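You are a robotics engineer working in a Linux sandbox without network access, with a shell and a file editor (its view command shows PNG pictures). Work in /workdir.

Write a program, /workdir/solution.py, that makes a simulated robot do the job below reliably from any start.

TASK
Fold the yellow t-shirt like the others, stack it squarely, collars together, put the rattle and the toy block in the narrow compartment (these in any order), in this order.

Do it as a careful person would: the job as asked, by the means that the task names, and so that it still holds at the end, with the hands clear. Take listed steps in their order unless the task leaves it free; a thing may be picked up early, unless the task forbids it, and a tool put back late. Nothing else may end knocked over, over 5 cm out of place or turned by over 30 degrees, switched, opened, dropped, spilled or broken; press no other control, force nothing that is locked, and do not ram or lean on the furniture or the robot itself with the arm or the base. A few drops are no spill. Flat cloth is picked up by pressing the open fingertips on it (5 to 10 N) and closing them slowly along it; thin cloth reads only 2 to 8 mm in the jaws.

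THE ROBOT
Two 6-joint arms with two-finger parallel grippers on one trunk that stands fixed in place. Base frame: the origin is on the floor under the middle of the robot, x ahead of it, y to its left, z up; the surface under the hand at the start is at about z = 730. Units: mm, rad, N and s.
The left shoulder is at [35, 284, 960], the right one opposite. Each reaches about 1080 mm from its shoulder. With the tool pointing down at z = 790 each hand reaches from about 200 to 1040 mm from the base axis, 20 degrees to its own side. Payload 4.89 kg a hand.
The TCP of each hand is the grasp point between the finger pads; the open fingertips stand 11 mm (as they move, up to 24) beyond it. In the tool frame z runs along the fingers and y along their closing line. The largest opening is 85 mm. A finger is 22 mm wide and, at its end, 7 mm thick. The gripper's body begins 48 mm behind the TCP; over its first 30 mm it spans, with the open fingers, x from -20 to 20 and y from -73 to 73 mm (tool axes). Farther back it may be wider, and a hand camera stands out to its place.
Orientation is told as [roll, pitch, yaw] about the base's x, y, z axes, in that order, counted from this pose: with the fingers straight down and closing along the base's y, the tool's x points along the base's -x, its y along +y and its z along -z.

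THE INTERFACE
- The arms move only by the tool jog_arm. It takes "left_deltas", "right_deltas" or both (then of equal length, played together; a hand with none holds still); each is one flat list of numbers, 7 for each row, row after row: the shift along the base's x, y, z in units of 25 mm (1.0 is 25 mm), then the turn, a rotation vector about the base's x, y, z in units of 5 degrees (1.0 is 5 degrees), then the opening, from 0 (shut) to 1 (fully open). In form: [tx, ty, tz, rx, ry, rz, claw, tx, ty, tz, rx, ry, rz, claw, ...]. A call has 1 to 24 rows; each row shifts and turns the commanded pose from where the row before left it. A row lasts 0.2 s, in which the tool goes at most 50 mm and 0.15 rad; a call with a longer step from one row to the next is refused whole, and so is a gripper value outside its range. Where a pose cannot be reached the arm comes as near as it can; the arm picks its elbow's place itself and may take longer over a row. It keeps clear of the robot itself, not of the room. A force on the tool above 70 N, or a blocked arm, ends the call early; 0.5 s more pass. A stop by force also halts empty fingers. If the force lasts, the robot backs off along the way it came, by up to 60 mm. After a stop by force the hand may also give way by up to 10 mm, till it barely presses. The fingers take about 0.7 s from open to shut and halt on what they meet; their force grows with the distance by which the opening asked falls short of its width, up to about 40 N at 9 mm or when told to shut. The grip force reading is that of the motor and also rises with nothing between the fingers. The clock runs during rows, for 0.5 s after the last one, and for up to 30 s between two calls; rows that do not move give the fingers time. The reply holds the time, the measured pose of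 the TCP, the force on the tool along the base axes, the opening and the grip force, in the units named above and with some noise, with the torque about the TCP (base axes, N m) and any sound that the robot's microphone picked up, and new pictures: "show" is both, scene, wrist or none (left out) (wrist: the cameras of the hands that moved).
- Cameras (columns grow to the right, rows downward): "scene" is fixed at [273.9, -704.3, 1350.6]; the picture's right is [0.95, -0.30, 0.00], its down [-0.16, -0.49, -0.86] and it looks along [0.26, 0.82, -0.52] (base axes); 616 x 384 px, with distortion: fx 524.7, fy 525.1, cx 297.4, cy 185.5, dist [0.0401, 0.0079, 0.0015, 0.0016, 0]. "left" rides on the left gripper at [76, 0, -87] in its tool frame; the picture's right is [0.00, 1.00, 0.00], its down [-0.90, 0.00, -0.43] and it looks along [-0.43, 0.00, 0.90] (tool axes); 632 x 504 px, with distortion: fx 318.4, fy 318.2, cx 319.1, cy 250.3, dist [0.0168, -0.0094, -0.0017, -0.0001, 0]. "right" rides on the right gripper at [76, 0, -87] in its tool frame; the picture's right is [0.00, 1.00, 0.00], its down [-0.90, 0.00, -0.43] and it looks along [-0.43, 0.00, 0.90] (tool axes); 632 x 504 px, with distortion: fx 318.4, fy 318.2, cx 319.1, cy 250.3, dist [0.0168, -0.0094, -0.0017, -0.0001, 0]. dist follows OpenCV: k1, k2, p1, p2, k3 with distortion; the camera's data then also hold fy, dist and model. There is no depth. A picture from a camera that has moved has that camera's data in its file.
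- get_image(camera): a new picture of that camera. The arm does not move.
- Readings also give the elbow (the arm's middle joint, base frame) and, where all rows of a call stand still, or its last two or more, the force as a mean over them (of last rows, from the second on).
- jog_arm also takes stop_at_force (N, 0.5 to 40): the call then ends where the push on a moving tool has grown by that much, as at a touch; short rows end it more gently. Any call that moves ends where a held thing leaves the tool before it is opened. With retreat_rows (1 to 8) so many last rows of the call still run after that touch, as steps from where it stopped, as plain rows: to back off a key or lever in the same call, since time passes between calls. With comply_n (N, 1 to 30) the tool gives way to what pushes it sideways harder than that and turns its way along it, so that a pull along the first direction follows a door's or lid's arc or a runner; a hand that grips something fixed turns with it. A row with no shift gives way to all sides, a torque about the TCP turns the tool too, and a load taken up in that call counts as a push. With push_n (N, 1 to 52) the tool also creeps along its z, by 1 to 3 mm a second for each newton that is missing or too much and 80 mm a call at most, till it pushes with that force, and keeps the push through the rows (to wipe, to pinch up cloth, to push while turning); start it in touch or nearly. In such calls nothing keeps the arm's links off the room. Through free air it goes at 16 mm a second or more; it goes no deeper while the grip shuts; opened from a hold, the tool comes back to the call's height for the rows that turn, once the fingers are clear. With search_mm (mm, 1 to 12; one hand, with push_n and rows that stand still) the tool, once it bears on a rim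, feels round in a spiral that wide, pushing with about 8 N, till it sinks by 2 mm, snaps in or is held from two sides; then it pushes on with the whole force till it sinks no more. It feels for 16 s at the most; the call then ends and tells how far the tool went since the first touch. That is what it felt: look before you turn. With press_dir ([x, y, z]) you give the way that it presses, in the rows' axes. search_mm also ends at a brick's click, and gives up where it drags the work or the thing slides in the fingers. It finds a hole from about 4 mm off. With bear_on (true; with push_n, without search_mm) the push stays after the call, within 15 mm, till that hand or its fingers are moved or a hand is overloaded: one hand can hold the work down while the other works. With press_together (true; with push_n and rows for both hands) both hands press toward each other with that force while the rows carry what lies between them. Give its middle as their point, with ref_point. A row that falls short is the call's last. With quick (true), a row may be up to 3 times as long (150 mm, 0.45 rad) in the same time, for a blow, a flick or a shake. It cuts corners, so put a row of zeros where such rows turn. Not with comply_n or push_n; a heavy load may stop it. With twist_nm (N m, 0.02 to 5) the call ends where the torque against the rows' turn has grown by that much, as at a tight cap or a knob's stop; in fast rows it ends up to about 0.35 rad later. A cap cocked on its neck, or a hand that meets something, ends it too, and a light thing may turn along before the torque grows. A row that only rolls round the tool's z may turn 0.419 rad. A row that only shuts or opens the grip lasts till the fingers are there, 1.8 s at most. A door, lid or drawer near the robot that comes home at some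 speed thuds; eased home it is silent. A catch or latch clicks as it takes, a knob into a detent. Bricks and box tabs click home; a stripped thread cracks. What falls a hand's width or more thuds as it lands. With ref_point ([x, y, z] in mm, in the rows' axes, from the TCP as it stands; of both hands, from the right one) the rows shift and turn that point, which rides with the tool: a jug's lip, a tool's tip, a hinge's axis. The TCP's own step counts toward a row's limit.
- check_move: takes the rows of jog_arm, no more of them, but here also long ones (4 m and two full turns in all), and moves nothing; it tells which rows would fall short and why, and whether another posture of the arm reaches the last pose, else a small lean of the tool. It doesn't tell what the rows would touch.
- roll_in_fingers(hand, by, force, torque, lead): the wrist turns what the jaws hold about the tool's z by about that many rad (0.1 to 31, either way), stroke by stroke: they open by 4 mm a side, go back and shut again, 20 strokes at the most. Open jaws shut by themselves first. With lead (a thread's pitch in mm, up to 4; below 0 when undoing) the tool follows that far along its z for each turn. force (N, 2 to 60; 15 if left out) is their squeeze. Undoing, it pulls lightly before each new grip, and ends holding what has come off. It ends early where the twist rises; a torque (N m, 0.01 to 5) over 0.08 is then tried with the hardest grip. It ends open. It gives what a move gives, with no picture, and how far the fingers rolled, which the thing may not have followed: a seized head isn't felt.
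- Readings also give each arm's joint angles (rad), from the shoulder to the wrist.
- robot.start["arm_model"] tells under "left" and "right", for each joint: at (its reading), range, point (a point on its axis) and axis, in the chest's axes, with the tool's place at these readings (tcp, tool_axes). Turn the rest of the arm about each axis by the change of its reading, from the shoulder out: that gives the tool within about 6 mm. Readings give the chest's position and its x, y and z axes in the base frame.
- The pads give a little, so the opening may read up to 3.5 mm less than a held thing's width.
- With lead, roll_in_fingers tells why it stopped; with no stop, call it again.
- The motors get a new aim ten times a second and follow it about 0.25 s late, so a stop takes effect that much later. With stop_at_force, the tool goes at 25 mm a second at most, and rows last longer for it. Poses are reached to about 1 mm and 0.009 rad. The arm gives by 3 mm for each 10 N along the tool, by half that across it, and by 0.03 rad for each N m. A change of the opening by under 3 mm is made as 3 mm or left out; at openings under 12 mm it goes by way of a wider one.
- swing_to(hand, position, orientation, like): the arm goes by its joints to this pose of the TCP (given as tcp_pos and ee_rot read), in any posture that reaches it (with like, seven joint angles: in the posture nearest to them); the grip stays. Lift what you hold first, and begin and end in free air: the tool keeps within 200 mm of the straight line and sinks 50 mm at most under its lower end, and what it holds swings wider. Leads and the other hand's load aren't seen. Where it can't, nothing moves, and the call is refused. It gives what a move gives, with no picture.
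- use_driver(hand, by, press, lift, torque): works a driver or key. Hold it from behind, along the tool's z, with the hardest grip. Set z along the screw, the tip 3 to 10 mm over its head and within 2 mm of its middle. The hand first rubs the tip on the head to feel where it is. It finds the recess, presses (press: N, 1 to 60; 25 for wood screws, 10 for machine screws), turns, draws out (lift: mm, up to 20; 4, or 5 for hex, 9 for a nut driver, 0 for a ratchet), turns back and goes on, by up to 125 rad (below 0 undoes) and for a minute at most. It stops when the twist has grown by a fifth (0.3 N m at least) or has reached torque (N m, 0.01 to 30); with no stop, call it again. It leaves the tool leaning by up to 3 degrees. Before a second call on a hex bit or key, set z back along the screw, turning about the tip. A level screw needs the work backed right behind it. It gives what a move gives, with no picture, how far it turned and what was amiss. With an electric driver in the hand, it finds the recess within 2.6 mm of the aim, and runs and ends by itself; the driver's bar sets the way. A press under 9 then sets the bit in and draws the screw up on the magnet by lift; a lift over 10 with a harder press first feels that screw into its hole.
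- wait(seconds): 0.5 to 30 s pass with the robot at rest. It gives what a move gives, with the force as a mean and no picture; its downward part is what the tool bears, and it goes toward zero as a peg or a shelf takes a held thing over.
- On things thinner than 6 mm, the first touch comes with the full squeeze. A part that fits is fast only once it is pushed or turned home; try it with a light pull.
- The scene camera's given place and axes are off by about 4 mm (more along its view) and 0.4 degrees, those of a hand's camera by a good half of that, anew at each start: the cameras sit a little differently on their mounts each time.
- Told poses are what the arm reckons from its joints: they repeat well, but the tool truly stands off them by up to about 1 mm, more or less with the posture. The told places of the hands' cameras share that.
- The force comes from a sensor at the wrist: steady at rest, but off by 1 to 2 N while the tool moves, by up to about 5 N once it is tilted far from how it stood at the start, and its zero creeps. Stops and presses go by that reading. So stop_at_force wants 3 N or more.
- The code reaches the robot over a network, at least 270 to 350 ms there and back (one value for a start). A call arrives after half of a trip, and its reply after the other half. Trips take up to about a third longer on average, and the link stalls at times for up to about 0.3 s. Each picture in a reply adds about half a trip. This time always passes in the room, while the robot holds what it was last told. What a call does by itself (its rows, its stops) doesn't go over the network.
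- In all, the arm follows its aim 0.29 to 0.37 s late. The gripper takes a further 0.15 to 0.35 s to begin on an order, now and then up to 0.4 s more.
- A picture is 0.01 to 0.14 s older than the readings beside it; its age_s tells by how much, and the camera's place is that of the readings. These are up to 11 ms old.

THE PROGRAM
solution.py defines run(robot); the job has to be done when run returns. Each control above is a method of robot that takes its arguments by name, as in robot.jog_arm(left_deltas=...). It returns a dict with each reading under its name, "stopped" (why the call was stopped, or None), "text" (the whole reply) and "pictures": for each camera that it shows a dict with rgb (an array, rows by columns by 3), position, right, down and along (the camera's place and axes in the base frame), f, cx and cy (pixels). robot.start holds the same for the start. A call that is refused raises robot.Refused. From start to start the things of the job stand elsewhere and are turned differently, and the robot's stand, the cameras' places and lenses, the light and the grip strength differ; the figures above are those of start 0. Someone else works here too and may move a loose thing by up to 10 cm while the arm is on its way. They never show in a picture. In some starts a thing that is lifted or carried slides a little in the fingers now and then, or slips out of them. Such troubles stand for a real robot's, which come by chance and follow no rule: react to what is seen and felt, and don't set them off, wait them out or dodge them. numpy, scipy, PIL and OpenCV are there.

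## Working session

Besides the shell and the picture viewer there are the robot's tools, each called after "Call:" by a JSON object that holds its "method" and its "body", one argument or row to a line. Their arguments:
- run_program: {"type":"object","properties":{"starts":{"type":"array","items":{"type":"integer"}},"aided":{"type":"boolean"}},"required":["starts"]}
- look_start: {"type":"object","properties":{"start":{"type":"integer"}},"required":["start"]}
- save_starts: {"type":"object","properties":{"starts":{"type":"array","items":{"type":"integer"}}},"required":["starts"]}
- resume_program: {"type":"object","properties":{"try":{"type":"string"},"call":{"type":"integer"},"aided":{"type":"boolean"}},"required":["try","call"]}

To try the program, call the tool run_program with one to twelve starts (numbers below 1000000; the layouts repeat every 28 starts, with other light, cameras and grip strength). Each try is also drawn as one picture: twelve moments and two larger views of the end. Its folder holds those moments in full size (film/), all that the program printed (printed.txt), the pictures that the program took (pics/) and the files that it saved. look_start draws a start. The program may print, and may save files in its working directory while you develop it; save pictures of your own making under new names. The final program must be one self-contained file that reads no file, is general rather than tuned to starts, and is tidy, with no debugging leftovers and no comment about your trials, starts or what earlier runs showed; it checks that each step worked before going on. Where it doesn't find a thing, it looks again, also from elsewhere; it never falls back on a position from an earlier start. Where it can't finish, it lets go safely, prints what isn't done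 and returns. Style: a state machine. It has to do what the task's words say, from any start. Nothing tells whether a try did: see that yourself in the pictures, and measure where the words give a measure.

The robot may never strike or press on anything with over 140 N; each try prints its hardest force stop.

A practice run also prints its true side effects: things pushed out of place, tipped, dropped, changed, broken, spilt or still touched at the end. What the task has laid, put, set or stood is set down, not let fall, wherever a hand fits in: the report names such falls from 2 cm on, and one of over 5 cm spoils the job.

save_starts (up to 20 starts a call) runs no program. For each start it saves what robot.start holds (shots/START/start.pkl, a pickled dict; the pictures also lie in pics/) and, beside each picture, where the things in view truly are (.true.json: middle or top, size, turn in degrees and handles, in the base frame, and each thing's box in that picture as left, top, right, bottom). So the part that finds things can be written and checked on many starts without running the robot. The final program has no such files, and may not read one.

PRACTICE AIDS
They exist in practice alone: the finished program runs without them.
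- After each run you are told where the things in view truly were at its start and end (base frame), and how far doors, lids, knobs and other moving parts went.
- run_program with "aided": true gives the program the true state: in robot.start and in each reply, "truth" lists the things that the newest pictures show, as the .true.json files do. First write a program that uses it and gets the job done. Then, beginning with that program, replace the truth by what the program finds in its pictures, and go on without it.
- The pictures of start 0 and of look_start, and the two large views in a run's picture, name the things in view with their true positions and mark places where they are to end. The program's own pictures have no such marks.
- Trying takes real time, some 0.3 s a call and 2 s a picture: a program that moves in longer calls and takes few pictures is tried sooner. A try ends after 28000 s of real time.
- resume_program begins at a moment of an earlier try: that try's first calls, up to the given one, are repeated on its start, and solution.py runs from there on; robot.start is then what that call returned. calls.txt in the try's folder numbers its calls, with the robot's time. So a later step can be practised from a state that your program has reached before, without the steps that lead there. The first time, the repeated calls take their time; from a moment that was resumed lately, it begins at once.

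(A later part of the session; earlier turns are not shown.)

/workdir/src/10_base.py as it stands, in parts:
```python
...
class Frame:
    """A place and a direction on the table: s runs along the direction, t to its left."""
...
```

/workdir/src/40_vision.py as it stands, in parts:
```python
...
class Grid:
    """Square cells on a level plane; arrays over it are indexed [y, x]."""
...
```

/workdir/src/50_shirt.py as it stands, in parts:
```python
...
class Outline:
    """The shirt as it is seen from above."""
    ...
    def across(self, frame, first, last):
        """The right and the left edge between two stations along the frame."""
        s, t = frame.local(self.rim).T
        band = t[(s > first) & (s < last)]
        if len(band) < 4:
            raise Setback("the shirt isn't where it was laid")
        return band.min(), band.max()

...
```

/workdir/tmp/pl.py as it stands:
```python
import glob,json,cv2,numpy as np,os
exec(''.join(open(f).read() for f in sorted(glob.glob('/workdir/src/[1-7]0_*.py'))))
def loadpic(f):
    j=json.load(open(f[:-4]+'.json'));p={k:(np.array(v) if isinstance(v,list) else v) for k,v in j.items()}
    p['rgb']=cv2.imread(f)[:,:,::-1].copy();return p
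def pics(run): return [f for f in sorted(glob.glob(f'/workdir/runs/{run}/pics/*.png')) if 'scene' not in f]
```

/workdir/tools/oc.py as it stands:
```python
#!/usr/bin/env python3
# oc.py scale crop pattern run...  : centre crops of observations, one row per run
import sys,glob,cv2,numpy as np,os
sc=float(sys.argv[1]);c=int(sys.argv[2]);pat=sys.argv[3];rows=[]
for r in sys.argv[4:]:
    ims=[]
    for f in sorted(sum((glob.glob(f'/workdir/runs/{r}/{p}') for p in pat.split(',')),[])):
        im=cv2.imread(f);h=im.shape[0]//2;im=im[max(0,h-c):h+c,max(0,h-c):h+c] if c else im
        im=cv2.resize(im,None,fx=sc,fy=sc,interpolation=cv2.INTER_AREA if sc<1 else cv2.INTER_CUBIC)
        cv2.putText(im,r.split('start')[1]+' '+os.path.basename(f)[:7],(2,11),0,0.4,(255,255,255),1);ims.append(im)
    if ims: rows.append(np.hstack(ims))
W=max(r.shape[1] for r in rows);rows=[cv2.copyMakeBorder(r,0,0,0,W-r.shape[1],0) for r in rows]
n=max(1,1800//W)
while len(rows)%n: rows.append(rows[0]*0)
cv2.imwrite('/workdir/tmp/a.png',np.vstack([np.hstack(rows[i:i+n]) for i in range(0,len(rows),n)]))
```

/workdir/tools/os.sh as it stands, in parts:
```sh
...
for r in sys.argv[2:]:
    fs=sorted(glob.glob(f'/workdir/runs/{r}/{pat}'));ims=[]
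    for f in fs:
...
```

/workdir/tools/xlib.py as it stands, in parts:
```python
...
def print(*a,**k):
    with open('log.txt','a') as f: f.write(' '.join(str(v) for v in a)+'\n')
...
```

Call:
{"method": "run_program", "body": {
  "starts": [449,455,463,464,465,467,468,469,470,472,473,475],
  "aided": false
}}

```text
start 449: the program ran to its end; ended at 560 s after 177 calls; force stops 0; side effects: none; picture: runs/039_start449/film.png
truly, at the start (base frame, mm): baby t-shirt middle [628.0, -180.0, 753.0], its own corners (two of the hem, then the upper outer ends) [[680.0, -128.0, 765.0], [672.0, -279.0, 732.0], [531.0, -189.0, 731.0], [664.0, -107.0, 757.0]], the middle of its top edge [678.0, -117.0, 732.0], 25% lying open; rattle middle [1045.0, 67.0, 748.0], turned -5.0 degrees; narrow compartment top [864.0, 0.0, 735.0], turned -89.0 degrees; toy block middle [849.0, 223.0, 750.0], turned 108.0 degrees; napkin middle [613.0, 548.0, 748.0], its own corners [[638.0, 569.0, 731.0], [676.0, 503.0, 769.0], [611.0, 511.0, 781.0], [596.0, 637.0, 731.0]], 15% lying open; square plate middle [850.0, 540.0, 738.0], turned -90.0 degrees; boxwood sprig middle [843.0, 691.0, 798.0], turned -90.0 degrees
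truly, at the end (base frame, mm): baby t-shirt middle [848.0, -161.0, 787.0], its own corners (two of the hem, then the upper outer ends) [[925.0, -138.0, 781.0], [922.0, -180.0, 781.0], [880.0, -116.0, 791.0], [868.0, -214.0, 785.0]], the middle of its top edge [940.0, -157.0, 777.0], 26% lying open; rattle middle [908.0, 3.0, 753.0], turned -91.0 degrees; narrow compartment top [862.0, 2.0, 735.0], turned -90.0 degrees; toy block middle [792.0, 2.0, 755.0], turned 91.0 degrees; tealight holder middle [570.0, 800.0, 741.0], turned -90.0 degrees; napkin middle [613.0, 548.0, 748.0], its own corners [[638.0, 569.0, 731.0], [676.0, 503.0, 769.0], [611.0, 511.0, 781.0], [596.0, 637.0, 731.0]], 15% lying open
The job is done.

start 455: the program ran to its end; ended at 499 s after 177 calls; force stops 0; side effects: none; picture: runs/039_start455/film.png
truly, at the start (base frame, mm): baby t-shirt middle [408.0, 216.0, 753.0], its own corners (two of the hem, then the upper outer ends) [[452.0, 276.0, 765.0], [466.0, 125.0, 732.0], [313.0, 194.0, 731.0], [433.0, 294.0, 757.0]], the middle of its top edge [448.0, 286.0, 732.0], 25% lying open; rattle middle [677.0, 362.0, 748.0], turned -4.0 degrees; narrow compartment top [705.0, 217.0, 735.0], turned -88.0 degrees; toy block middle [895.0, 264.0, 750.0], turned 92.0 degrees; folded baby t-shirt middle [713.0, 55.0, 765.0], turned -87.0 degrees; folded baby t-shirt middle [710.0, 59.0, 745.0], turned -90.0 degrees; gift tray middle [709.0, 107.0, 743.0], turned -88.0 degrees
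truly, at the end (base frame, mm): baby t-shirt middle [708.0, 53.0, 787.0], its own corners (two of the hem, then the upper outer ends) [[779.0, 103.0, 779.0], [771.0, 11.0, 785.0], [723.0, 94.0, 792.0], [727.0, 14.0, 790.0]], the middle of its top edge [802.0, 54.0, 777.0], 30% lying open; rattle middle [753.0, 217.0, 753.0], turned 92.0 degrees; narrow compartment top [707.0, 215.0, 735.0], turned -87.0 degrees; toy block middle [641.0, 210.0, 755.0], turned 3.0 degrees; napkin middle [414.0, 898.0, 748.0], its own corners [[439.0, 919.0, 731.0], [476.0, 853.0, 769.0], [411.0, 861.0, 781.0], [396.0, 987.0, 731.0]], 15% lying open
The job is done.

start 463: the program ran to its end; ended at 507 s after 174 calls; force stops 0; side effects: none; picture: runs/039_start463/film.png
truly, at the start (base frame, mm): baby t-shirt middle [402.0, -219.0, 753.0], its own corners (two of the hem, then the upper outer ends) [[456.0, -168.0, 765.0], [443.0, -319.0, 732.0], [305.0, -223.0, 731.0], [441.0, -147.0, 757.0]], the middle of its top edge [454.0, -157.0, 732.0], 25% lying open; rattle middle [671.0, 202.0, 748.0], turned -47.0 degrees; narrow compartment top [655.0, -78.0, 735.0], turned -87.0 degrees; toy block middle [712.0, 76.0, 750.0], turned 113.0 degrees; folded baby t-shirt middle [666.0, -239.0, 765.0], turned -86.0 degrees; folded baby t-shirt middle [664.0, -234.0, 745.0], turned -88.0 degrees; gift tray middle [660.0, -188.0, 743.0], turned -87.0 degrees; square plate middle [650.0, 490.0, 738.0], turned -90.0 degrees
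truly, at the end (base frame, mm): baby t-shirt middle [657.0, -241.0, 788.0], its own corners (two of the hem, then the upper outer ends) [[710.0, -187.0, 781.0], [724.0, -276.0, 777.0], [676.0, -211.0, 795.0], [685.0, -284.0, 795.0]], the middle of its top edge [754.0, -245.0, 776.0], 29% lying open; rattle middle [699.0, -75.0, 753.0], turned 92.0 degrees; narrow compartment top [652.0, -80.0, 735.0], turned -86.0 degrees; toy block middle [589.0, -86.0, 755.0], turned 94.0 degrees; tealight holder middle [370.0, 750.0, 741.0], turned -90.0 degrees; walnut block middle [485.0, 708.0, 745.0], turned -90.0 degrees; napkin middle [413.0, 498.0, 748.0], its own corners [[439.0, 519.0, 731.0], [476.0, 453.0, 769.0], [411.0, 461.0, 781.0], [396.0, 587.0, 731.0]], 15% lying open; billy button flower middle [590.0, 673.0, 769.0], turned -90.0 degrees; pink spray rose middle [645.0, 703.0, 801.0], turned -90.0 degrees; boxwood sprig middle [643.0, 640.0, 798.0], turned -90.0 degrees; stem vase middle [590.0, 738.0, 770.0], turned -90.0 degrees; table number middle [645.0, 768.0, 788.0], turned -90.0 degrees; folded baby t-shirt middle [665.0, -239.0, 765.0], turned -85.0 degrees; stem rack middle [615.0, 708.0, 745.0], turned -90.0 degrees; folded baby t-shirt middle [663.0, -234.0, 745.0], turned -87.0 degrees
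!! PUT_TOYS a move was stopped: stopped in row 10 (right hand): the held thing left the tool
The job is done.

start 464: the program ran to its end; ended at 483 s after 162 calls; force stops 0; side effects: none; picture: runs/039_start464/film.png
truly, at the start (base frame, mm): baby t-shirt middle [323.0, -119.0, 753.0], its own corners (two of the hem, then the upper outer ends) [[378.0, -69.0, 765.0], [361.0, -220.0, 732.0], [225.0, -121.0, 731.0], [363.0, -48.0, 757.0]], the middle of its top edge [376.0, -58.0, 732.0], 26% lying open; rattle middle [626.0, 160.0, 748.0], turned -4.0 degrees; narrow compartment top [621.0, -19.0, 735.0], turned -98.0 degrees; toy block middle [581.0, 311.0, 750.0], turned -66.0 degrees; folded baby t-shirt middle [601.0, -180.0, 765.0], turned -97.0 degrees; folded baby t-shirt middle [598.0, -182.0, 745.0], turned -99.0 degrees; gift tray middle [606.0, -128.0, 743.0], turned -98.0 degrees; leaflet middle [779.0, 690.0, 863.0], turned -90.0 degrees; square plate middle [550.0, 590.0, 738.0], turned -90.0 degrees
truly, at the end (base frame, mm): baby t-shirt middle [596.0, -178.0, 787.0], its own corners (two of the hem, then the upper outer ends) [[667.0, -150.0, 779.0], [657.0, -232.0, 784.0], [620.0, -155.0, 788.0], [621.0, -226.0, 787.0]], the middle of its top edge [689.0, -194.0, 776.0], 29% lying open; rattle middle [673.0, -27.0, 753.0], turned 81.0 degrees; narrow compartment top [623.0, -19.0, 735.0], turned -98.0 degrees; toy block middle [557.0, -8.0, 755.0], turned -98.0 degrees; square plate middle [550.0, 590.0, 738.0], turned -90.0 degrees; folded baby t-shirt middle [603.0, -178.0, 765.0], turned -97.0 degrees; folded baby t-shirt middle [599.0, -181.0, 745.0], turned -99.0 degrees
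The job is done.

start 465: the program ran to its end; ended at 676 s after 229 calls; force stops 0; side effects: none; picture: runs/039_start465/film.png
truly, at the start (base frame, mm): baby t-shirt middle [316.0, -68.0, 753.0], its own corners (two of the hem, then the upper outer ends) [[365.0, -13.0, 765.0], [365.0, -164.0, 732.0], [219.0, -82.0, 731.0], [348.0, 7.0, 757.0]], the middle of its top edge [362.0, -2.0, 732.0], 25% lying open; rattle middle [690.0, 245.0, 748.0], turned -8.0 degrees; narrow compartment top [647.0, -20.0, 735.0], turned -111.0 degrees; toy block middle [679.0, 383.0, 750.0], turned 26.0 degrees; folded baby t-shirt middle [593.0, -172.0, 765.0], turned -109.0 degrees; folded baby t-shirt middle [590.0, -174.0, 745.0], turned -112.0 degrees; gift tray middle [608.0, -123.0, 743.0], turned -111.0 degrees; square plate middle [550.0, 590.0, 738.0], turned -90.0 degrees
truly, at the end (base frame, mm): baby t-shirt middle [587.0, -176.0, 787.0], its own corners (two of the hem, then the upper outer ends) [[671.0, -141.0, 779.0], [649.0, -229.0, 784.0], [627.0, -176.0, 797.0], [623.0, -173.0, 781.0]], the middle of its top edge [672.0, -207.0, 777.0], 31% lying open; rattle middle [691.0, -48.0, 753.0], turned 71.0 degrees; narrow compartment top [647.0, -26.0, 735.0], turned -109.0 degrees; toy block middle [586.0, -12.0, 755.0], turned -18.0 degrees; napkin middle [313.0, 598.0, 748.0], its own corners [[339.0, 619.0, 731.0], [376.0, 553.0, 769.0], [311.0, 561.0, 781.0], [296.0, 687.0, 731.0]], 15% lying open; boxwood sprig middle [543.0, 740.0, 798.0], turned -90.0 degrees; billy button flower middle [490.0, 773.0, 769.0], turned -90.0 degrees; pink spray rose middle [545.0, 803.0, 801.0], turned -90.0 degrees; walnut block middle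 [385.0, 808.0, 745.0], turned -90.0 degrees; stem vase middle [490.0, 838.0, 770.0], turned -90.0 degrees; table number middle [545.0, 868.0, 788.0], turned -90.0 degrees; stem rack middle [515.0, 808.0, 745.0], turned -90.0 degrees; square plate middle [550.0, 590.0, 738.0], turned -90.0 degrees; folded baby t-shirt middle [598.0, -180.0, 765.0], turned -107.0 degrees; folded baby t-shirt middle [594.0, -183.0, 745.0], turned -110.0 degrees
!! FOLD_HALF the hands can't get there
The job is done.

start 467: the program ran to its end; ended at 561 s after 201 calls; force stops 0; side effects: none; picture: runs/039_start467/film.png
truly, at the start (base frame, mm): baby t-shirt middle [620.0, -177.0, 753.0], its own corners (two of the hem, then the upper outer ends) [[683.0, -139.0, 765.0], [638.0, -284.0, 732.0], [524.0, -161.0, 731.0], [673.0, -115.0, 757.0]], the middle of its top edge [684.0, -128.0, 732.0], 25% lying open; rattle middle [866.0, 21.0, 748.0], turned 0.0 degrees; narrow compartment top [894.0, -198.0, 735.0], turned -79.0 degrees; toy block middle [1074.0, 181.0, 750.0], turned 163.0 degrees; napkin middle [613.0, 448.0, 748.0], its own corners [[639.0, 469.0, 731.0], [676.0, 403.0, 769.0], [611.0, 411.0, 781.0], [596.0, 537.0, 731.0]], 15% lying open
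truly, at the end (base frame, mm): baby t-shirt middle [909.0, -361.0, 788.0], its own corners (two of the hem, then the upper outer ends) [[972.0, -309.0, 779.0], [979.0, -378.0, 783.0], [943.0, -333.0, 795.0], [937.0, -412.0, 777.0]], the middle of its top edge [1004.0, -363.0, 777.0], 30% lying open; rattle middle [937.0, -198.0, 753.0], turned -108.0 degrees; narrow compartment top [891.0, -197.0, 735.0], turned -80.0 degrees; toy block middle [825.0, -210.0, 755.0], turned 100.0 degrees; tealight holder middle [570.0, 700.0, 741.0], turned -90.0 degrees
!! PUT_TOYS the toy block was missed
!! PUT_TOYS a move was stopped: stopped in row 11 (left hand): the held thing left the tool;
The job is done.

start 468: the program ran to its end; ended at 372 s after 133 calls; force stops 0; side effects: gift tray was pushed out of place; baby tee is still touched; picture: runs/039_start468/film.png
truly, at the start (base frame, mm): baby t-shirt middle [313.0, -121.0, 753.0], its own corners (two of the hem, then the upper outer ends) [[352.0, -58.0, 765.0], [379.0, -207.0, 732.0], [221.0, -152.0, 731.0], [331.0, -42.0, 757.0]], the middle of its top edge [347.0, -48.0, 732.0], 25% lying open; rattle middle [703.0, 19.0, 748.0], turned 0.0 degrees; narrow compartment top [547.0, -100.0, 735.0], turned -89.0 degrees; toy block middle [807.0, 0.0, 750.0], turned 165.0 degrees; folded baby t-shirt middle [553.0, -261.0, 765.0], turned -88.0 degrees; folded baby t-shirt middle [549.0, -258.0, 745.0], turned -90.0 degrees; gift tray middle [549.0, -210.0, 743.0], turned -89.0 degrees
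truly, at the end (base frame, mm): baby t-shirt middle [335.0, 35.0, 745.0], its own corners (two of the hem, then the upper outer ends) [[360.0, 29.0, 732.0], [334.0, -98.0, 731.0], [308.0, -106.0, 733.0], [365.0, 170.0, 732.0]], the middle of its top edge [264.0, 92.0, 732.0], 37% lying open; rattle middle [688.0, 45.0, 748.0], turned 1.0 degrees; narrow compartment top [699.0, -104.0, 735.0], turned -91.0 degrees; toy block middle [807.0, 0.0, 750.0], turned 165.0 degrees; napkin middle [313.0, 498.0, 748.0], its own corners [[338.0, 519.0, 731.0], [376.0, 453.0, 769.0], [311.0, 461.0, 781.0], [296.0, 587.0, 731.0]], 15% lying open; square plate middle [550.0, 490.0, 738.0], turned -90.0 degrees; gift tray middle [698.0, -214.0, 743.0], turned -91.0 degrees; folded baby t-shirt middle [695.0, -263.0, 745.0], turned -92.0 degrees; folded baby t-shirt middle [699.0, -265.0, 765.0], turned -90.0 degrees
!! FOLD_HALF the hands can't get there

start 469: the program ran to its end; ended at 528 s after 185 calls; force stops 0; side effects: none; picture: runs/039_start469/film.png
truly, at the start (base frame, mm): baby t-shirt middle [516.0, -337.0, 753.0], its own corners (two of the hem, then the upper outer ends) [[565.0, -281.0, 765.0], [567.0, -433.0, 732.0], [420.0, -352.0, 731.0], [548.0, -262.0, 757.0]], the middle of its top edge [562.0, -270.0, 732.0], 25% lying open; rattle middle [804.0, 62.0, 748.0], turned -26.0 degrees; narrow compartment top [758.0, -215.0, 735.0], turned -77.0 degrees; toy block middle [940.0, 146.0, 750.0], turned 131.0 degrees; folded baby t-shirt middle [797.0, -372.0, 765.0], turned -76.0 degrees; folded baby t-shirt middle [794.0, -364.0, 745.0], turned -78.0 degrees; gift tray middle [783.0, -322.0, 743.0], turned -77.0 degrees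; tealight holder middle [470.0, 650.0, 741.0], turned -90.0 degrees; walnut block middle [585.0, 608.0, 745.0], turned -90.0 degrees; napkin middle [513.0, 398.0, 748.0], its own corners [[539.0, 419.0, 731.0], [576.0, 353.0, 769.0], [511.0, 361.0, 781.0], [496.0, 487.0, 731.0]], 15% lying open; billy button flower middle [690.0, 573.0, 769.0], turned -90.0 degrees; pink spray rose middle [745.0, 603.0, 801.0], turned -90.0 degrees
truly, at the end (base frame, mm): baby t-shirt middle [794.0, -389.0, 787.0], its own corners (two of the hem, then the upper outer ends) [[830.0, -293.0, 775.0], [861.0, -421.0, 779.0], [820.0, -350.0, 793.0], [830.0, -392.0, 783.0]], the middle of its top edge [892.0, -382.0, 773.0], 33% lying open; rattle middle [790.0, -215.0, 753.0], turned -78.0 degrees; narrow compartment top [756.0, -231.0, 735.0], turned -76.0 degrees; toy block middle [696.0, -249.0, 755.0], turned -45.0 degrees
!! PUT_TOYS the toy block met something on its way
!! PUT_TOYS what was carried has slipped from the fingers
The job is done.

start 470: the program ran to its end; ended at 368 s after 127 calls; force stops 0; side effects: baby tee is still touched; picture: runs/039_start470/film.png
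truly, at the start (base frame, mm): baby t-shirt middle [340.0, -156.0, 753.0], its own corners (two of the hem, then the upper outer ends) [[390.0, -102.0, 765.0], [388.0, -253.0, 732.0], [243.0, -168.0, 731.0], [373.0, -82.0, 757.0]], the middle of its top edge [387.0, -91.0, 732.0], 25% lying open; rattle middle [573.0, 106.0, 748.0], turned -14.0 degrees; narrow compartment top [558.0, -56.0, 735.0], turned -92.0 degrees; toy block middle [803.0, 82.0, 750.0], turned -178.0 degrees; folded baby t-shirt middle [555.0, -217.0, 765.0], turned -91.0 degrees; folded baby t-shirt middle [551.0, -216.0, 745.0], turned -93.0 degrees; gift tray middle [554.0, -166.0, 743.0], turned -92.0 degrees
truly, at the end (base frame, mm): baby t-shirt middle [328.0, 50.0, 740.0], its own corners (two of the hem, then the upper outer ends) [[325.0, -44.0, 731.0], [374.0, -122.0, 740.0], [215.0, 6.0, 745.0], [260.0, 148.0, 731.0]], the middle of its top edge [290.0, 201.0, 745.0], 51% lying open; rattle middle [676.0, 114.0, 748.0], turned -14.0 degrees; narrow compartment top [558.0, -56.0, 735.0], turned -92.0 degrees; toy block middle [803.0, 82.0, 750.0], turned -178.0 degrees; gift tray middle [554.0, -166.0, 743.0], turned -92.0 degrees; folded baby t-shirt middle [551.0, -216.0, 745.0], turned -93.0 degrees; folded baby t-shirt middle [555.0, -217.0, 765.0], turned -91.0 degrees
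!! FOLD_HALF the hands can't get there

start 472: the program ran to its end; ended at 541 s after 198 calls; force stops 0; side effects: none; picture: runs/039_start472/film.png
truly, at the start (base frame, mm): baby t-shirt middle [405.0, -134.0, 753.0], its own corners (two of the hem, then the upper outer ends) [[458.0, -83.0, 765.0], [448.0, -234.0, 732.0], [308.0, -141.0, 731.0], [442.0, -62.0, 757.0]], the middle of its top edge [456.0, -72.0, 732.0], 25% lying open; rattle middle [908.0, -41.0, 748.0], turned -11.0 degrees; narrow compartment top [659.0, -76.0, 735.0], turned -88.0 degrees; toy block middle [914.0, 68.0, 750.0], turned 15.0 degrees; folded baby t-shirt middle [666.0, -238.0, 765.0], turned -87.0 degrees; folded baby t-shirt middle [663.0, -234.0, 745.0], turned -90.0 degrees; gift tray middle [662.0, -186.0, 743.0], turned -88.0 degrees; square plate middle [650.0, 490.0, 738.0], turned -90.0 degrees
truly, at the end (base frame, mm): baby t-shirt middle [627.0, -246.0, 787.0], its own corners (two of the hem, then the upper outer ends) [[712.0, -205.0, 782.0], [724.0, -283.0, 783.0], [633.0, -209.0, 795.0], [652.0, -292.0, 784.0]], the middle of its top edge [709.0, -242.0, 789.0], 26% lying open; rattle middle [674.0, -77.0, 753.0], turned 95.0 degrees; narrow compartment top [629.0, -83.0, 735.0], turned -84.0 degrees; toy block middle [565.0, -90.0, 755.0], turned 6.0 degrees; folded baby t-shirt middle [648.0, -243.0, 765.0], turned -83.0 degrees; folded baby t-shirt middle [646.0, -237.0, 745.0], turned -85.0 degrees; gift tray middle [640.0, -192.0, 743.0], turned -84.0 degrees
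!! SURVEY the rattle isn't found
!! PUT_TOYS the rattle met something on its way
The job is done.

start 473: the program ran to its end; ended at 503 s after 166 calls; force stops 0; side effects: none; picture: runs/039_start473/film.png
truly, at the start (base frame, mm): baby t-shirt middle [508.0, -111.0, 753.0], its own corners (two of the hem, then the upper outer ends) [[550.0, -51.0, 765.0], [568.0, -201.0, 732.0], [414.0, -136.0, 731.0], [531.0, -33.0, 757.0]], the middle of its top edge [546.0, -40.0, 732.0], 25% lying open; rattle middle [891.0, 237.0, 748.0], turned -4.0 degrees; narrow compartment top [779.0, 10.0, 735.0], turned -88.0 degrees; toy block middle [791.0, 188.0, 750.0], turned -10.0 degrees; square plate middle [750.0, 590.0, 738.0], turned -90.0 degrees; folded baby t-shirt middle [788.0, -151.0, 765.0], turned -87.0 degrees; napkin middle [513.0, 598.0, 748.0], its own corners [[538.0, 619.0, 731.0], [576.0, 553.0, 769.0], [511.0, 561.0, 781.0], [496.0, 687.0, 731.0]], 15% lying open; folded baby t-shirt middle [785.0, -147.0, 745.0], turned -89.0 degrees; boxwood sprig middle [743.0, 741.0, 798.0], turned -90.0 degrees; gift tray middle [783.0, -100.0, 743.0], turned -88.0 degrees
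truly, at the end (base frame, mm): baby t-shirt middle [762.0, -155.0, 786.0], its own corners (two of the hem, then the upper outer ends) [[850.0, -135.0, 787.0], [858.0, -189.0, 786.0], [777.0, -120.0, 788.0], [770.0, -192.0, 784.0]], the middle of its top edge [844.0, -150.0, 790.0], 27% lying open; rattle middle [823.0, 4.0, 753.0], turned 91.0 degrees; narrow compartment top [777.0, 7.0, 735.0], turned -88.0 degrees; toy block middle [710.0, -1.0, 755.0], turned -88.0 degrees; napkin middle [513.0, 598.0, 748.0], its own corners [[538.0, 619.0, 731.0], [576.0, 553.0, 769.0], [511.0, 561.0, 781.0], [496.0, 687.0, 731.0]], 15% lying open; tealight holder middle [470.0, 850.0, 741.0], turned -90.0 degrees; walnut block middle [585.0, 808.0, 745.0], turned -90.0 degrees
The job is done.

start 475: the program ran to its end; ended at 422 s after 155 calls; force stops 0; side effects: none; picture: runs/039_start475/film.png
truly, at the start (base frame, mm): baby t-shirt middle [411.0, 226.0, 753.0], its own corners (two of the hem, then the upper outer ends) [[465.0, 277.0, 765.0], [451.0, 126.0, 732.0], [313.0, 222.0, 731.0], [450.0, 298.0, 757.0]], the middle of its top edge [463.0, 288.0, 732.0], 25% lying open; rattle middle [708.0, 533.0, 748.0], turned -30.0 degrees; narrow compartment top [722.0, 319.0, 735.0], turned -104.0 degrees; toy block middle [807.0, 583.0, 750.0], turned 111.0 degrees; folded baby t-shirt middle [687.0, 162.0, 765.0], turned -103.0 degrees; folded baby t-shirt middle [683.0, 158.0, 745.0], turned -105.0 degrees
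truly, at the end (base frame, mm): baby t-shirt middle [683.0, 164.0, 787.0], its own corners (two of the hem, then the upper outer ends) [[764.0, 199.0, 788.0], [743.0, 122.0, 785.0], [701.0, 191.0, 786.0], [687.0, 116.0, 790.0]], the middle of its top edge [768.0, 141.0, 779.0], 28% lying open; rattle middle [771.0, 313.0, 753.0], turned 77.0 degrees; narrow compartment top [723.0, 321.0, 735.0], turned -102.0 degrees; toy block middle [660.0, 337.0, 755.0], turned 78.0 degrees; napkin middle [414.0, 898.0, 748.0], its own corners [[439.0, 919.0, 731.0], [476.0, 853.0, 769.0], [411.0, 861.0, 781.0], [396.0, 987.0, 731.0]], 15% lying open
The job is done.
```

```bash
cd /workdir; for r in runs/039_*; do echo $r $(grep -h '^==' $r/log.txt | awk '{printf "%s ", substr($2,1,6)}' | sed 's/SURVEY MAKE_R INSPEC HANG SPREAD INSPEC LAY_FL INSPEC FOLD_S FOLD_S FOLD_H/*/'); grep -h 'RESULT\|squared' $r/log.txt | cut -c1-120 | tr -d '\n'; echo; done; tools/oc.py 1.45 100 'o*check_stack*' $(cd runs; ls -d 039_*); cp tmp/a.png tmp/b.png; tools/oc.py 0.5 0 'o*.png' 039_start465 039_start468 039_start470
```

```text
runs/039_start449 __pycache__ bak pics runs shots solution.py src start0 tmp tools STACK SMOOTH CHECK_ RETURN PUT_TO PUT_TO PUT_TO
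    squared  (F(693 -8 -1) 353.7 143.3)    squared  (F(593 -7 -4) 169.3 141.6)    squared  (F(856 -160 179) 185.1 145.9)RESULT edges [-10.   4.  -5.  -6.] turn -4.7
runs/039_start455 __pycache__ bak pics runs shots solution.py src start0 tmp tools STACK SMOOTH CHECK_ RETURN PUT_TO PUT_TO PUT_TO
    squared  (F(487 170 1) 351.4 156.5)    squared  (F(398 173 5) 170.2 154.8)    squared  (F(718 54 186) 186.1 167.1)RESULT edges [-2.  0.  6.  4.] turn 0.6
runs/039_start463 __pycache__ bak pics runs shots solution.py src start0 tmp tools STACK SMOOTH CHECK_ RETURN PUT_TO PUT_TO PUT_TO PUT_TO
    squared  (F(481 -121 -0) 344.0 150.1)    squared  (F(396 -122 4) 167.1 148.1)    squared  (F(669 -237 184) 189.2 164.2)RESULT edges [ 0. -3. 12.  1.] turn -3.2
runs/039_start464 __pycache__ bak pics runs shots solution.py src start0 tmp tools STACK SMOOTH CHECK_ RETURN RETURN PUT_TO PUT_TO PUT_TO
    squared  (F(386 -34 -1) 346.1 150.5)    squared  (F(301 -35 2) 172.3 150.3)    squared  (F(722 -180 177) 182.8 162.8)RESULT edges [ 2. -4.  8. -4.] turn -3.7
runs/039_start465 __pycache__ bak pics runs shots solution.py src start0 tmp tools INSPEC HANG SPREAD TRAIL SPREAD INSPEC LAY_FL INSPEC FOLD_S FOLD_S FOLD_H STACK SMOOTH CHECK_ RETURN PUT_TO PUT_TO PUT_TO
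    squared  (F(388 193 2) 353.3 160.0)    squared  (F(389 189 4) 352.9 155.8)    squared  (F(294 178 11) 180.9 155.0)    squared  (F(596 -183 163) 185.6 181.9)RESULT edges [ -6. -11.   2.   9.] turn -0.7
runs/039_start467 __pycache__ bak pics runs shots solution.py src start0 tmp tools STACK SMOOTH CHECK_ RETURN RETURN PUT_TO PUT_TO PUT_TO PUT_TO PUT_TO
    squared  (F(687 5 -2) 351.0 150.7)    squared  (F(591 11 5) 175.1 161.6)    squared  (F(810 -296 188) 189.9 179.0)RESULT edges [ -6. -13.   8.   3.] turn -6.3
runs/039_start468 __pycache__ bak pics runs shots solution.py src start0 tmp tools INSPEC HANG SPREAD TRAIL SPREAD TRAIL SPREAD TRAIL SPREAD TRAIL
    squared  (F(391 108 0) 350.7 147.1)
runs/039_start469 __pycache__ bak pics runs shots solution.py src start0 tmp tools STACK SMOOTH CHECK_ RETURN PUT_TO PUT_TO PUT_TO PUT_TO PUT_TO
    squared  (F(594 8 -6) 353.4 158.2)    squared  (F(506 19 -3) 170.2 160.5)    squared  (F(801 -370 197) 188.0 183.9)RESULT edges [-2. -6.  8. 14.] turn 1.4
runs/039_start470 __pycache__ bak pics runs shots solution.py src start0 tmp tools INSPEC HANG SPREAD TRAIL SPREAD TRAIL SPREAD TRAIL SPREAD TRAIL
    squared  (F(392 189 2) 352.9 155.0)
runs/039_start472 SURVEY __pycache__ bak pics runs shots solution.py src start0 tmp tools STACK SMOOTH CHECK_ RETURN PUT_TO PUT_TO PUT_TO PUT_TO
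    squared  (F(489 139 -4) 356.1 151.4)    squared  (F(388 144 -2) 187.2 154.1)    squared  (F(653 -240 180) 177.0 159.0)RESULT edges [-13.  -3. -15.  -5.] turn -3.9
runs/039_start473 __pycache__ bak pics runs shots solution.py src start0 tmp tools STACK SMOOTH CHECK_ RETURN PUT_TO PUT_TO PUT_TO
    squared  (F(581 -28 0) 353.1 156.3)    squared  (F(484 -29 2) 180.5 154.6)    squared  (F(768 -158 182) 177.0 163.6)RESULT edges [-14.   1. -17.   2.] turn -2.9
runs/039_start475 __pycache__ bak pics runs shots solution.py src start0 tmp tools STACK SMOOTH CHECK_ RETURN PUT_TO PUT_TO PUT_TO
    squared  (F(472 258 -0) 346.8 149.1)    squared  (F(384 259 1) 166.4 151.0)    squared  (F(695 166 171) 182.1 168.4)RESULT edges [ 1. -1.  5.  4.] turn 0.4
```

View /workdir/tmp/b.png

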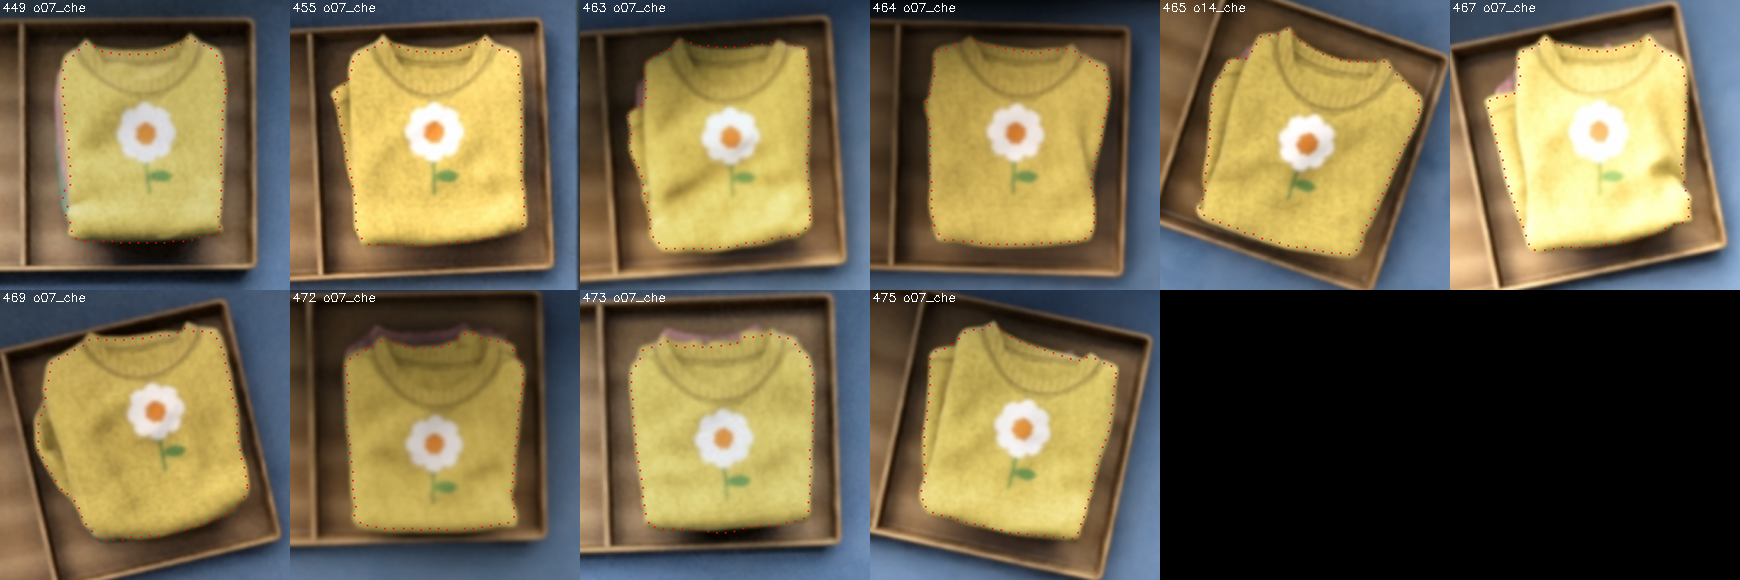

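View /workdir/tmp/a.png

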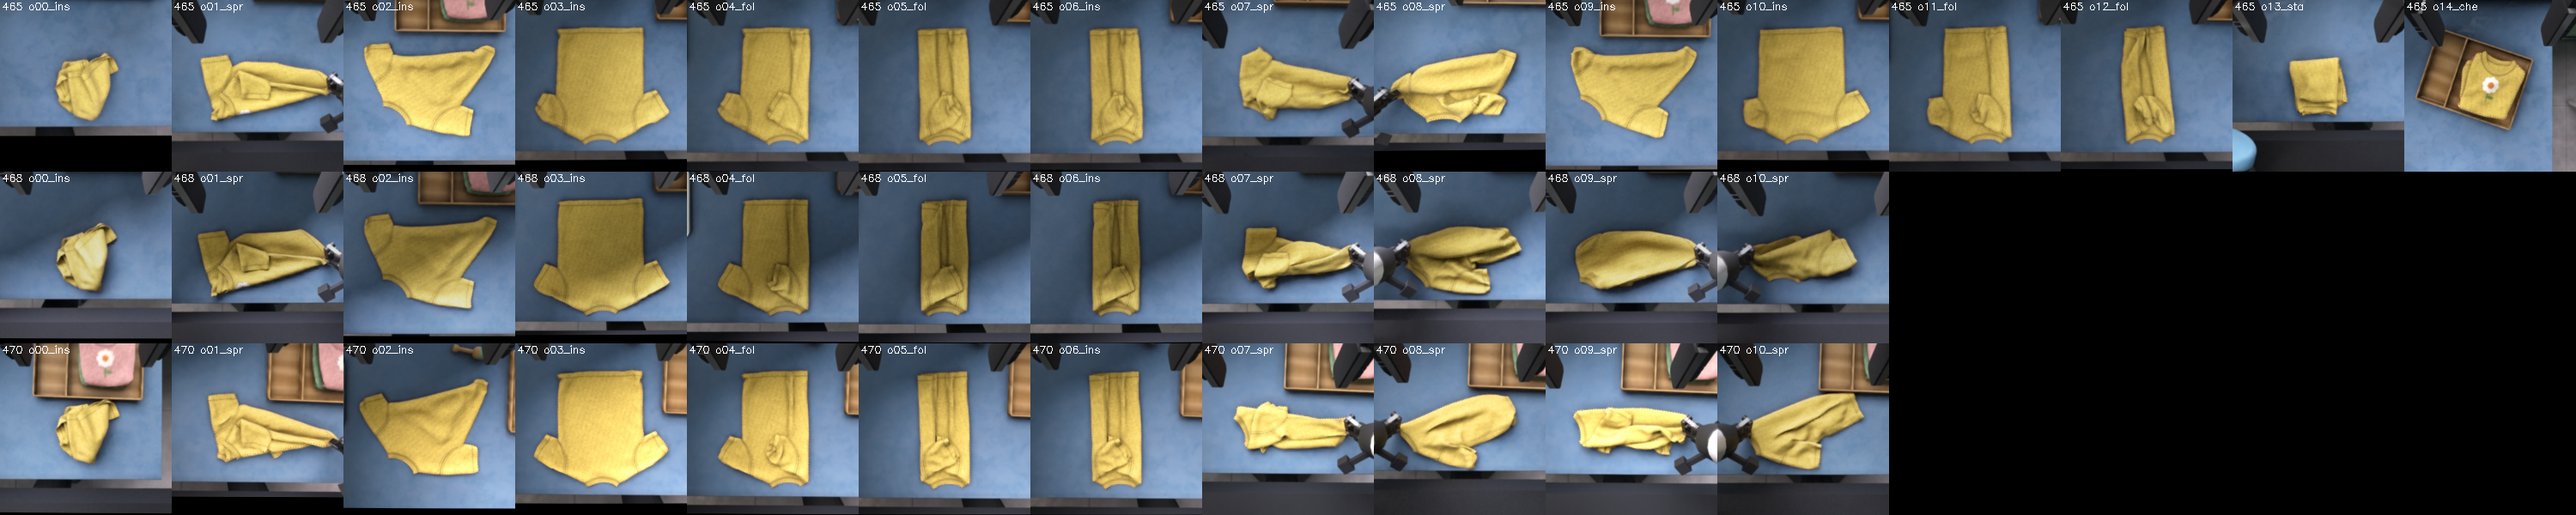

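```bash
cd /workdir; cat > tmp/m1.py <<'E'
import sys,glob,cv2,numpy as np
cols=[]
for r in sys.argv[1:]:
    ims=[]
    for pat,hy,hx in (('o*fold_sides*',150,85),('o*_stack.png',85,85),('o*check_stack*',85,85)):
        fs=[f for f in sorted(glob.glob(f'/workdir/runs/{r}/{pat}')) if ('check' in f)==('check' in pat)]
        if not fs: break
        im=cv2.imread(fs[-1]);h=im.shape[0]//2;im=im[h-hy:h+hy,h-hx:h+hx].copy();cv2.putText(im,r.split('start')[1],(2,11),0,0.4,(255,255,255),1);ims.append(im)
    else: cols.append(np.vstack(ims))
n=int(np.ceil(len(cols)/np.ceil(len(cols)/12)))
while len(cols)%n: cols.append(cols[0]*0)
cv2.imwrite('/workdir/tmp/a.png',np.vstack([np.hstack(cols[i:i+n]) for i in range(0,len(cols),n)]))
E
python3 tmp/m1.py $(cd runs; ls -d 038_* 039_*)
```

```text
(no output)
```

View /workdir/tmp/a.png

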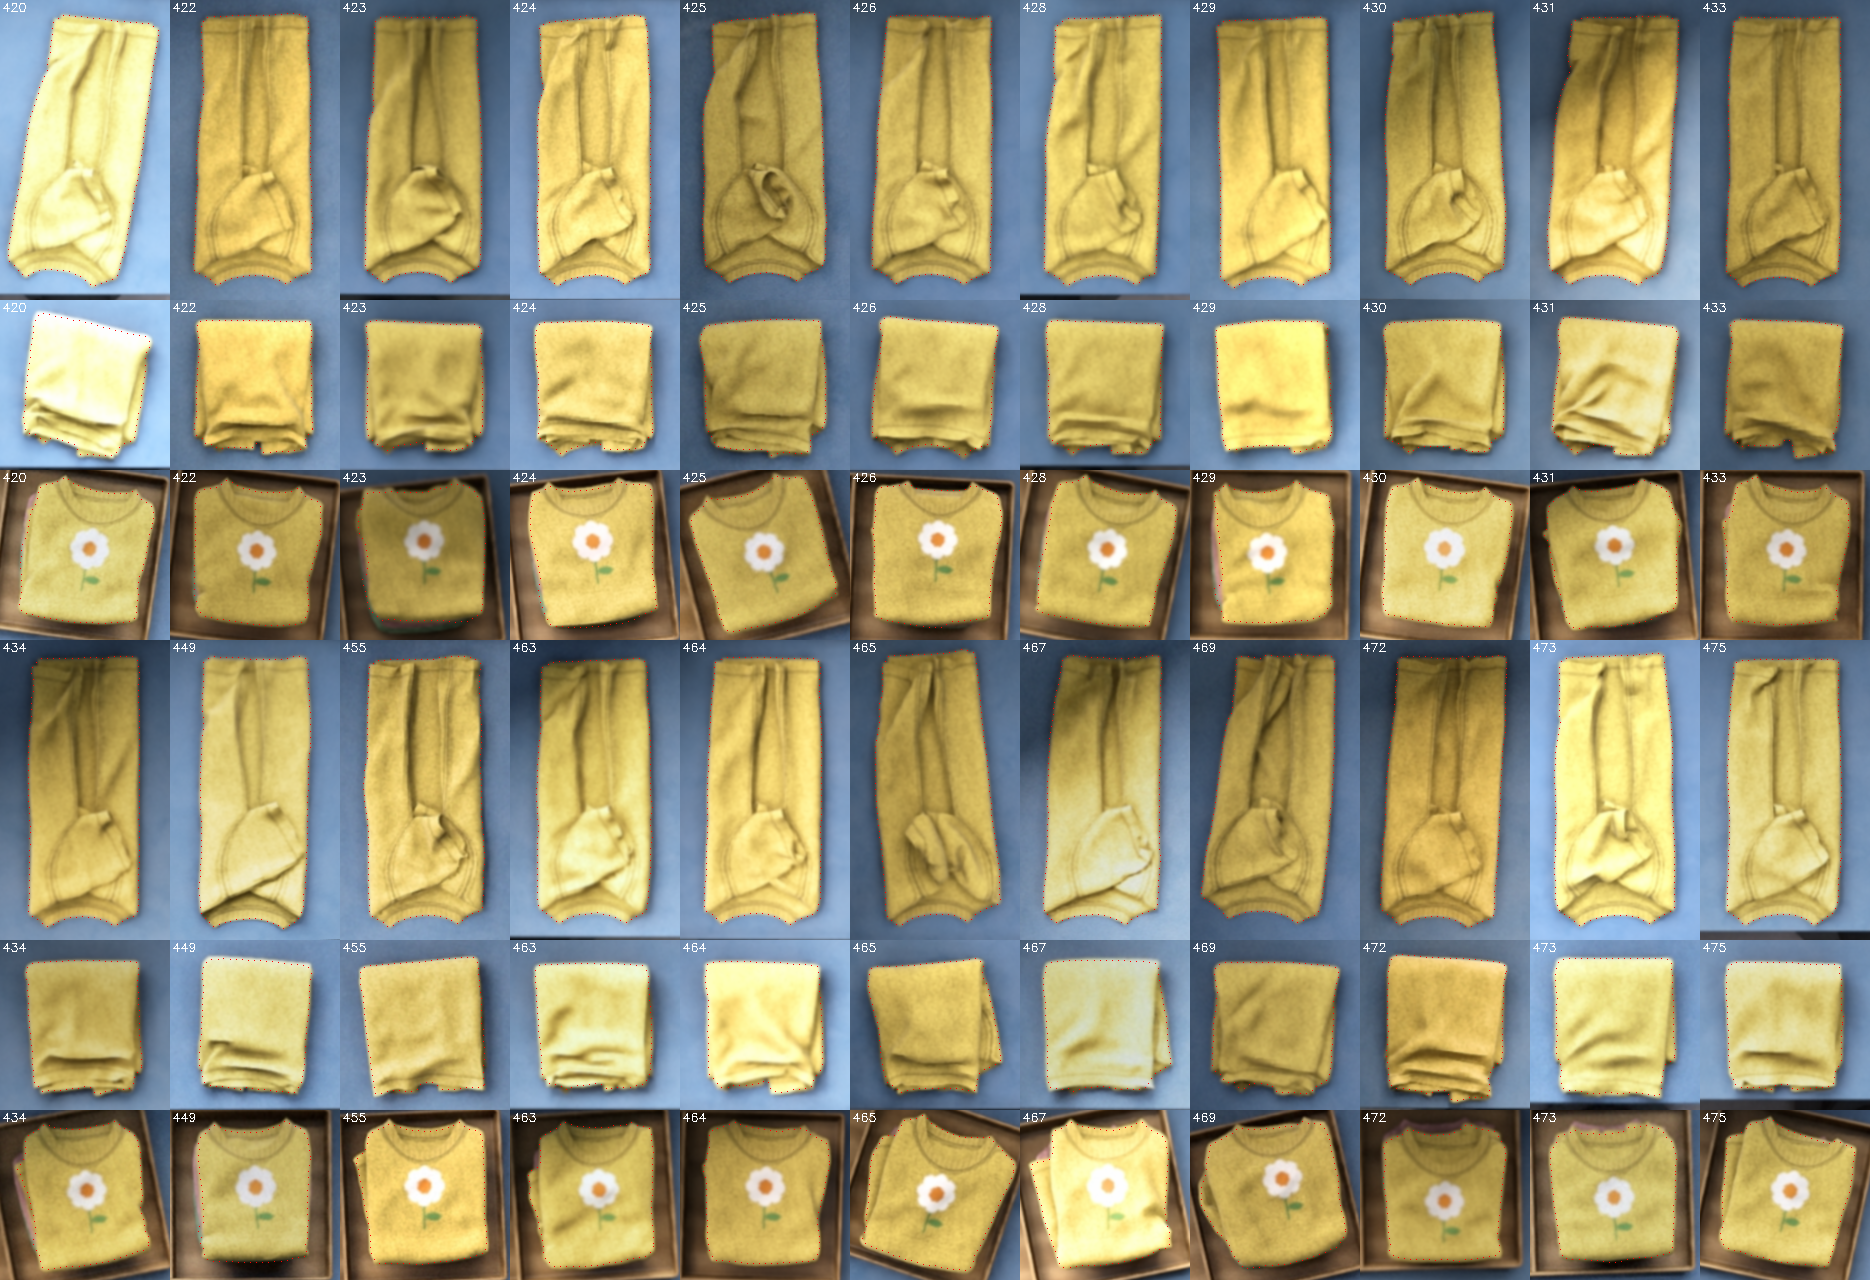

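```bash
cd /workdir; cat tmp/ds.py; cat > tmp/t3.py <<'E'
exec(open('tmp/pl.py').read())
import pickle,zlib,sys
def load(f):
    d=pickle.loads(zlib.decompress(open(f,'rb').read()));o=d['outline']
    if o: half=o[3].shape[0]*o[2]/2;d['outline']=Outline(Grid(o[1]+half,half,o[2]),o[3],o[3]&False)
    for k in ('shirt','pile','tray'): d[k]=Frame(*d[k][1:]) if d[k] else None
    return d
if __name__=='__main__':
  A=[]
  for r in sorted(sum((glob.glob(f'runs/{p}*') for p in sys.argv[1:]),[])):
    fs=sorted(glob.glob(r+'/s*FOLD_HALF.bin'))
    if not fs: continue
    d=load(fs[0]);o,sh=d['outline'],d['shirt']
    E=np.array([o.across(sh,s-6,s+6) for s in (45,90,135,180,225,270,300,335)]);A.append(E)
    print(r[5:8],r[-3:],'R',E[:,0].round().astype(int),'L',E[:,1].round().astype(int))
  A=np.array(A);print(A.mean(0).T.round(),A.std(0).T.round())
E
python3 tmp/t3.py 038 039; python3 tmp/t3.py 030 | tail -4
```

```text
exec(open('/workdir/tmp/pl.py').read())
import pickle,zlib,glob,hashlib,time
def outlines():
    seen=set();out=[]
    for f in sorted(glob.glob('/workdir/runs/0[12]*/s*_*.bin')):
        if not any(k in f for k in('LAY_FLAT','HANG','FOLD_SIDES')): continue
        try: d=pickle.loads(zlib.decompress(open(f,'rb').read()))
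        except Exception as e: continue
        v=d.get('outline')
        if not isinstance(v,tuple): continue
        h=hashlib.md5(v[3].tobytes()).hexdigest()
        if h in seen: continue
        seen.add(h);half=v[3].shape[0]*v[2]/2
        if 'FOLD_SIDES' in f and len(d.get('sides_to_fold',[]))<2: continue
        out.append((f[14:],Outline(Grid(v[1]+half,half,v[2]),v[3],v[3]&False)))
    return out
038 420 R [-72 -74 -74 -74 -72 -69 -68 -68] L [76 77 76 78 76 68 69 69]
038 422 R [-72 -74 -73 -72 -73 -73 -72 -73] L [81 77 75 75 70 66 66 67]
038 423 R [-76 -78 -78 -78 -76 -73 -71 -71] L [74 74 72 71 68 64 64 62]
038 424 R [-69 -70 -71 -72 -73 -74 -73 -72] L [76 77 75 75 73 67 68 69]
038 425 R [-74 -76 -75 -75 -75 -74 -72 -71] L [83 84 82 82 81 69 66 66]
038 426 R [-68 -69 -68 -68 -69 -66 -64 -65] L [86 86 82 81 80 76 75 72]
038 428 R [-67 -71 -73 -75 -75 -76 -76 -77] L [78 78 76 75 72 63 63 62]
038 429 R [-74 -76 -75 -76 -75 -75 -74 -74] L [68 68 67 68 69 68 69 71]
038 430 R [-77 -80 -78 -77 -78 -76 -74 -71] L [78 75 73 74 72 67 61 59]
038 431 R [-68 -71 -73 -74 -74 -77 -76 -76] L [84 85 82 82 79 69 67 63]
038 433 R [-74 -75 -75 -74 -74 -74 -74 -74] L [73 72 71 70 71 71 70 67]
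038 434 R [-71 -72 -72 -72 -72 -71 -70 -71] L [70 70 71 72 72 70 68 68]
039 449 R [-62 -65 -67 -68 -70 -72 -70 -69] L [74 73 71 73 71 68 69 68]
039 455 R [-78 -80 -78 -77 -76 -78 -77 -78] L [72 72 72 76 72 70 69 67]
039 463 R [-66 -69 -71 -70 -70 -69 -67 -66] L [78 78 77 79 77 74 74 72]
039 464 R [-74 -73 -74 -74 -74 -73 -70 -71] L [76 75 74 74 73 71 70 67]
039 465 R [-82 -83 -81 -79 -79 -78 -75 -72] L [75 72 72 74 75 75 76 78]
039 467 R [-77 -79 -77 -75 -76 -75 -74 -75] L [71 68 69 70 69 66 63 56]
039 468 R [-66 -69 -69 -72 -70 -67 -67 -68] L [76 77 75 74 73 70 69 69]
039 469 R [-63 -66 -68 -69 -69 -67 -65 -64] L [94 92 85 82 78 72 67 66]
039 470 R [-68 -70 -69 -70 -70 -67 -66 -68] L [83 84 81 81 82 83 83 85]
039 472 R [-71 -73 -74 -74 -75 -77 -76 -76] L [77 77 75 75 73 70 68 67]
039 473 R [-77 -78 -78 -77 -78 -77 -75 -71] L [77 78 76 75 74 68 68 67]
039 475 R [-69 -71 -71 -70 -69 -67 -65 -65] L [77 76 75 77 78 77 76 72]
[[-72. -73. -73. -73. -73. -73. -71. -71.]
 [ 78.  77.  75.  76.  74.  70.  69.  68.]] [[5. 5. 4. 3. 3. 4. 4. 4.]
 [5. 6. 4. 4. 4. 4. 5. 6.]]
030 418 R [-68 -70 -71 -72 -73 -73 -72 -71] L [84 83 81 79 77 71 72 72]
[[-73. -75. -75. -77. -77. -77. -76. -76.]
 [ 84.  83.  80.  80.  78.  73.  73.  72.]] [[4. 4. 3. 2. 2. 3. 3. 4.]
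 [4. 4. 3. 2. 3. 4. 4. 4.]]
```

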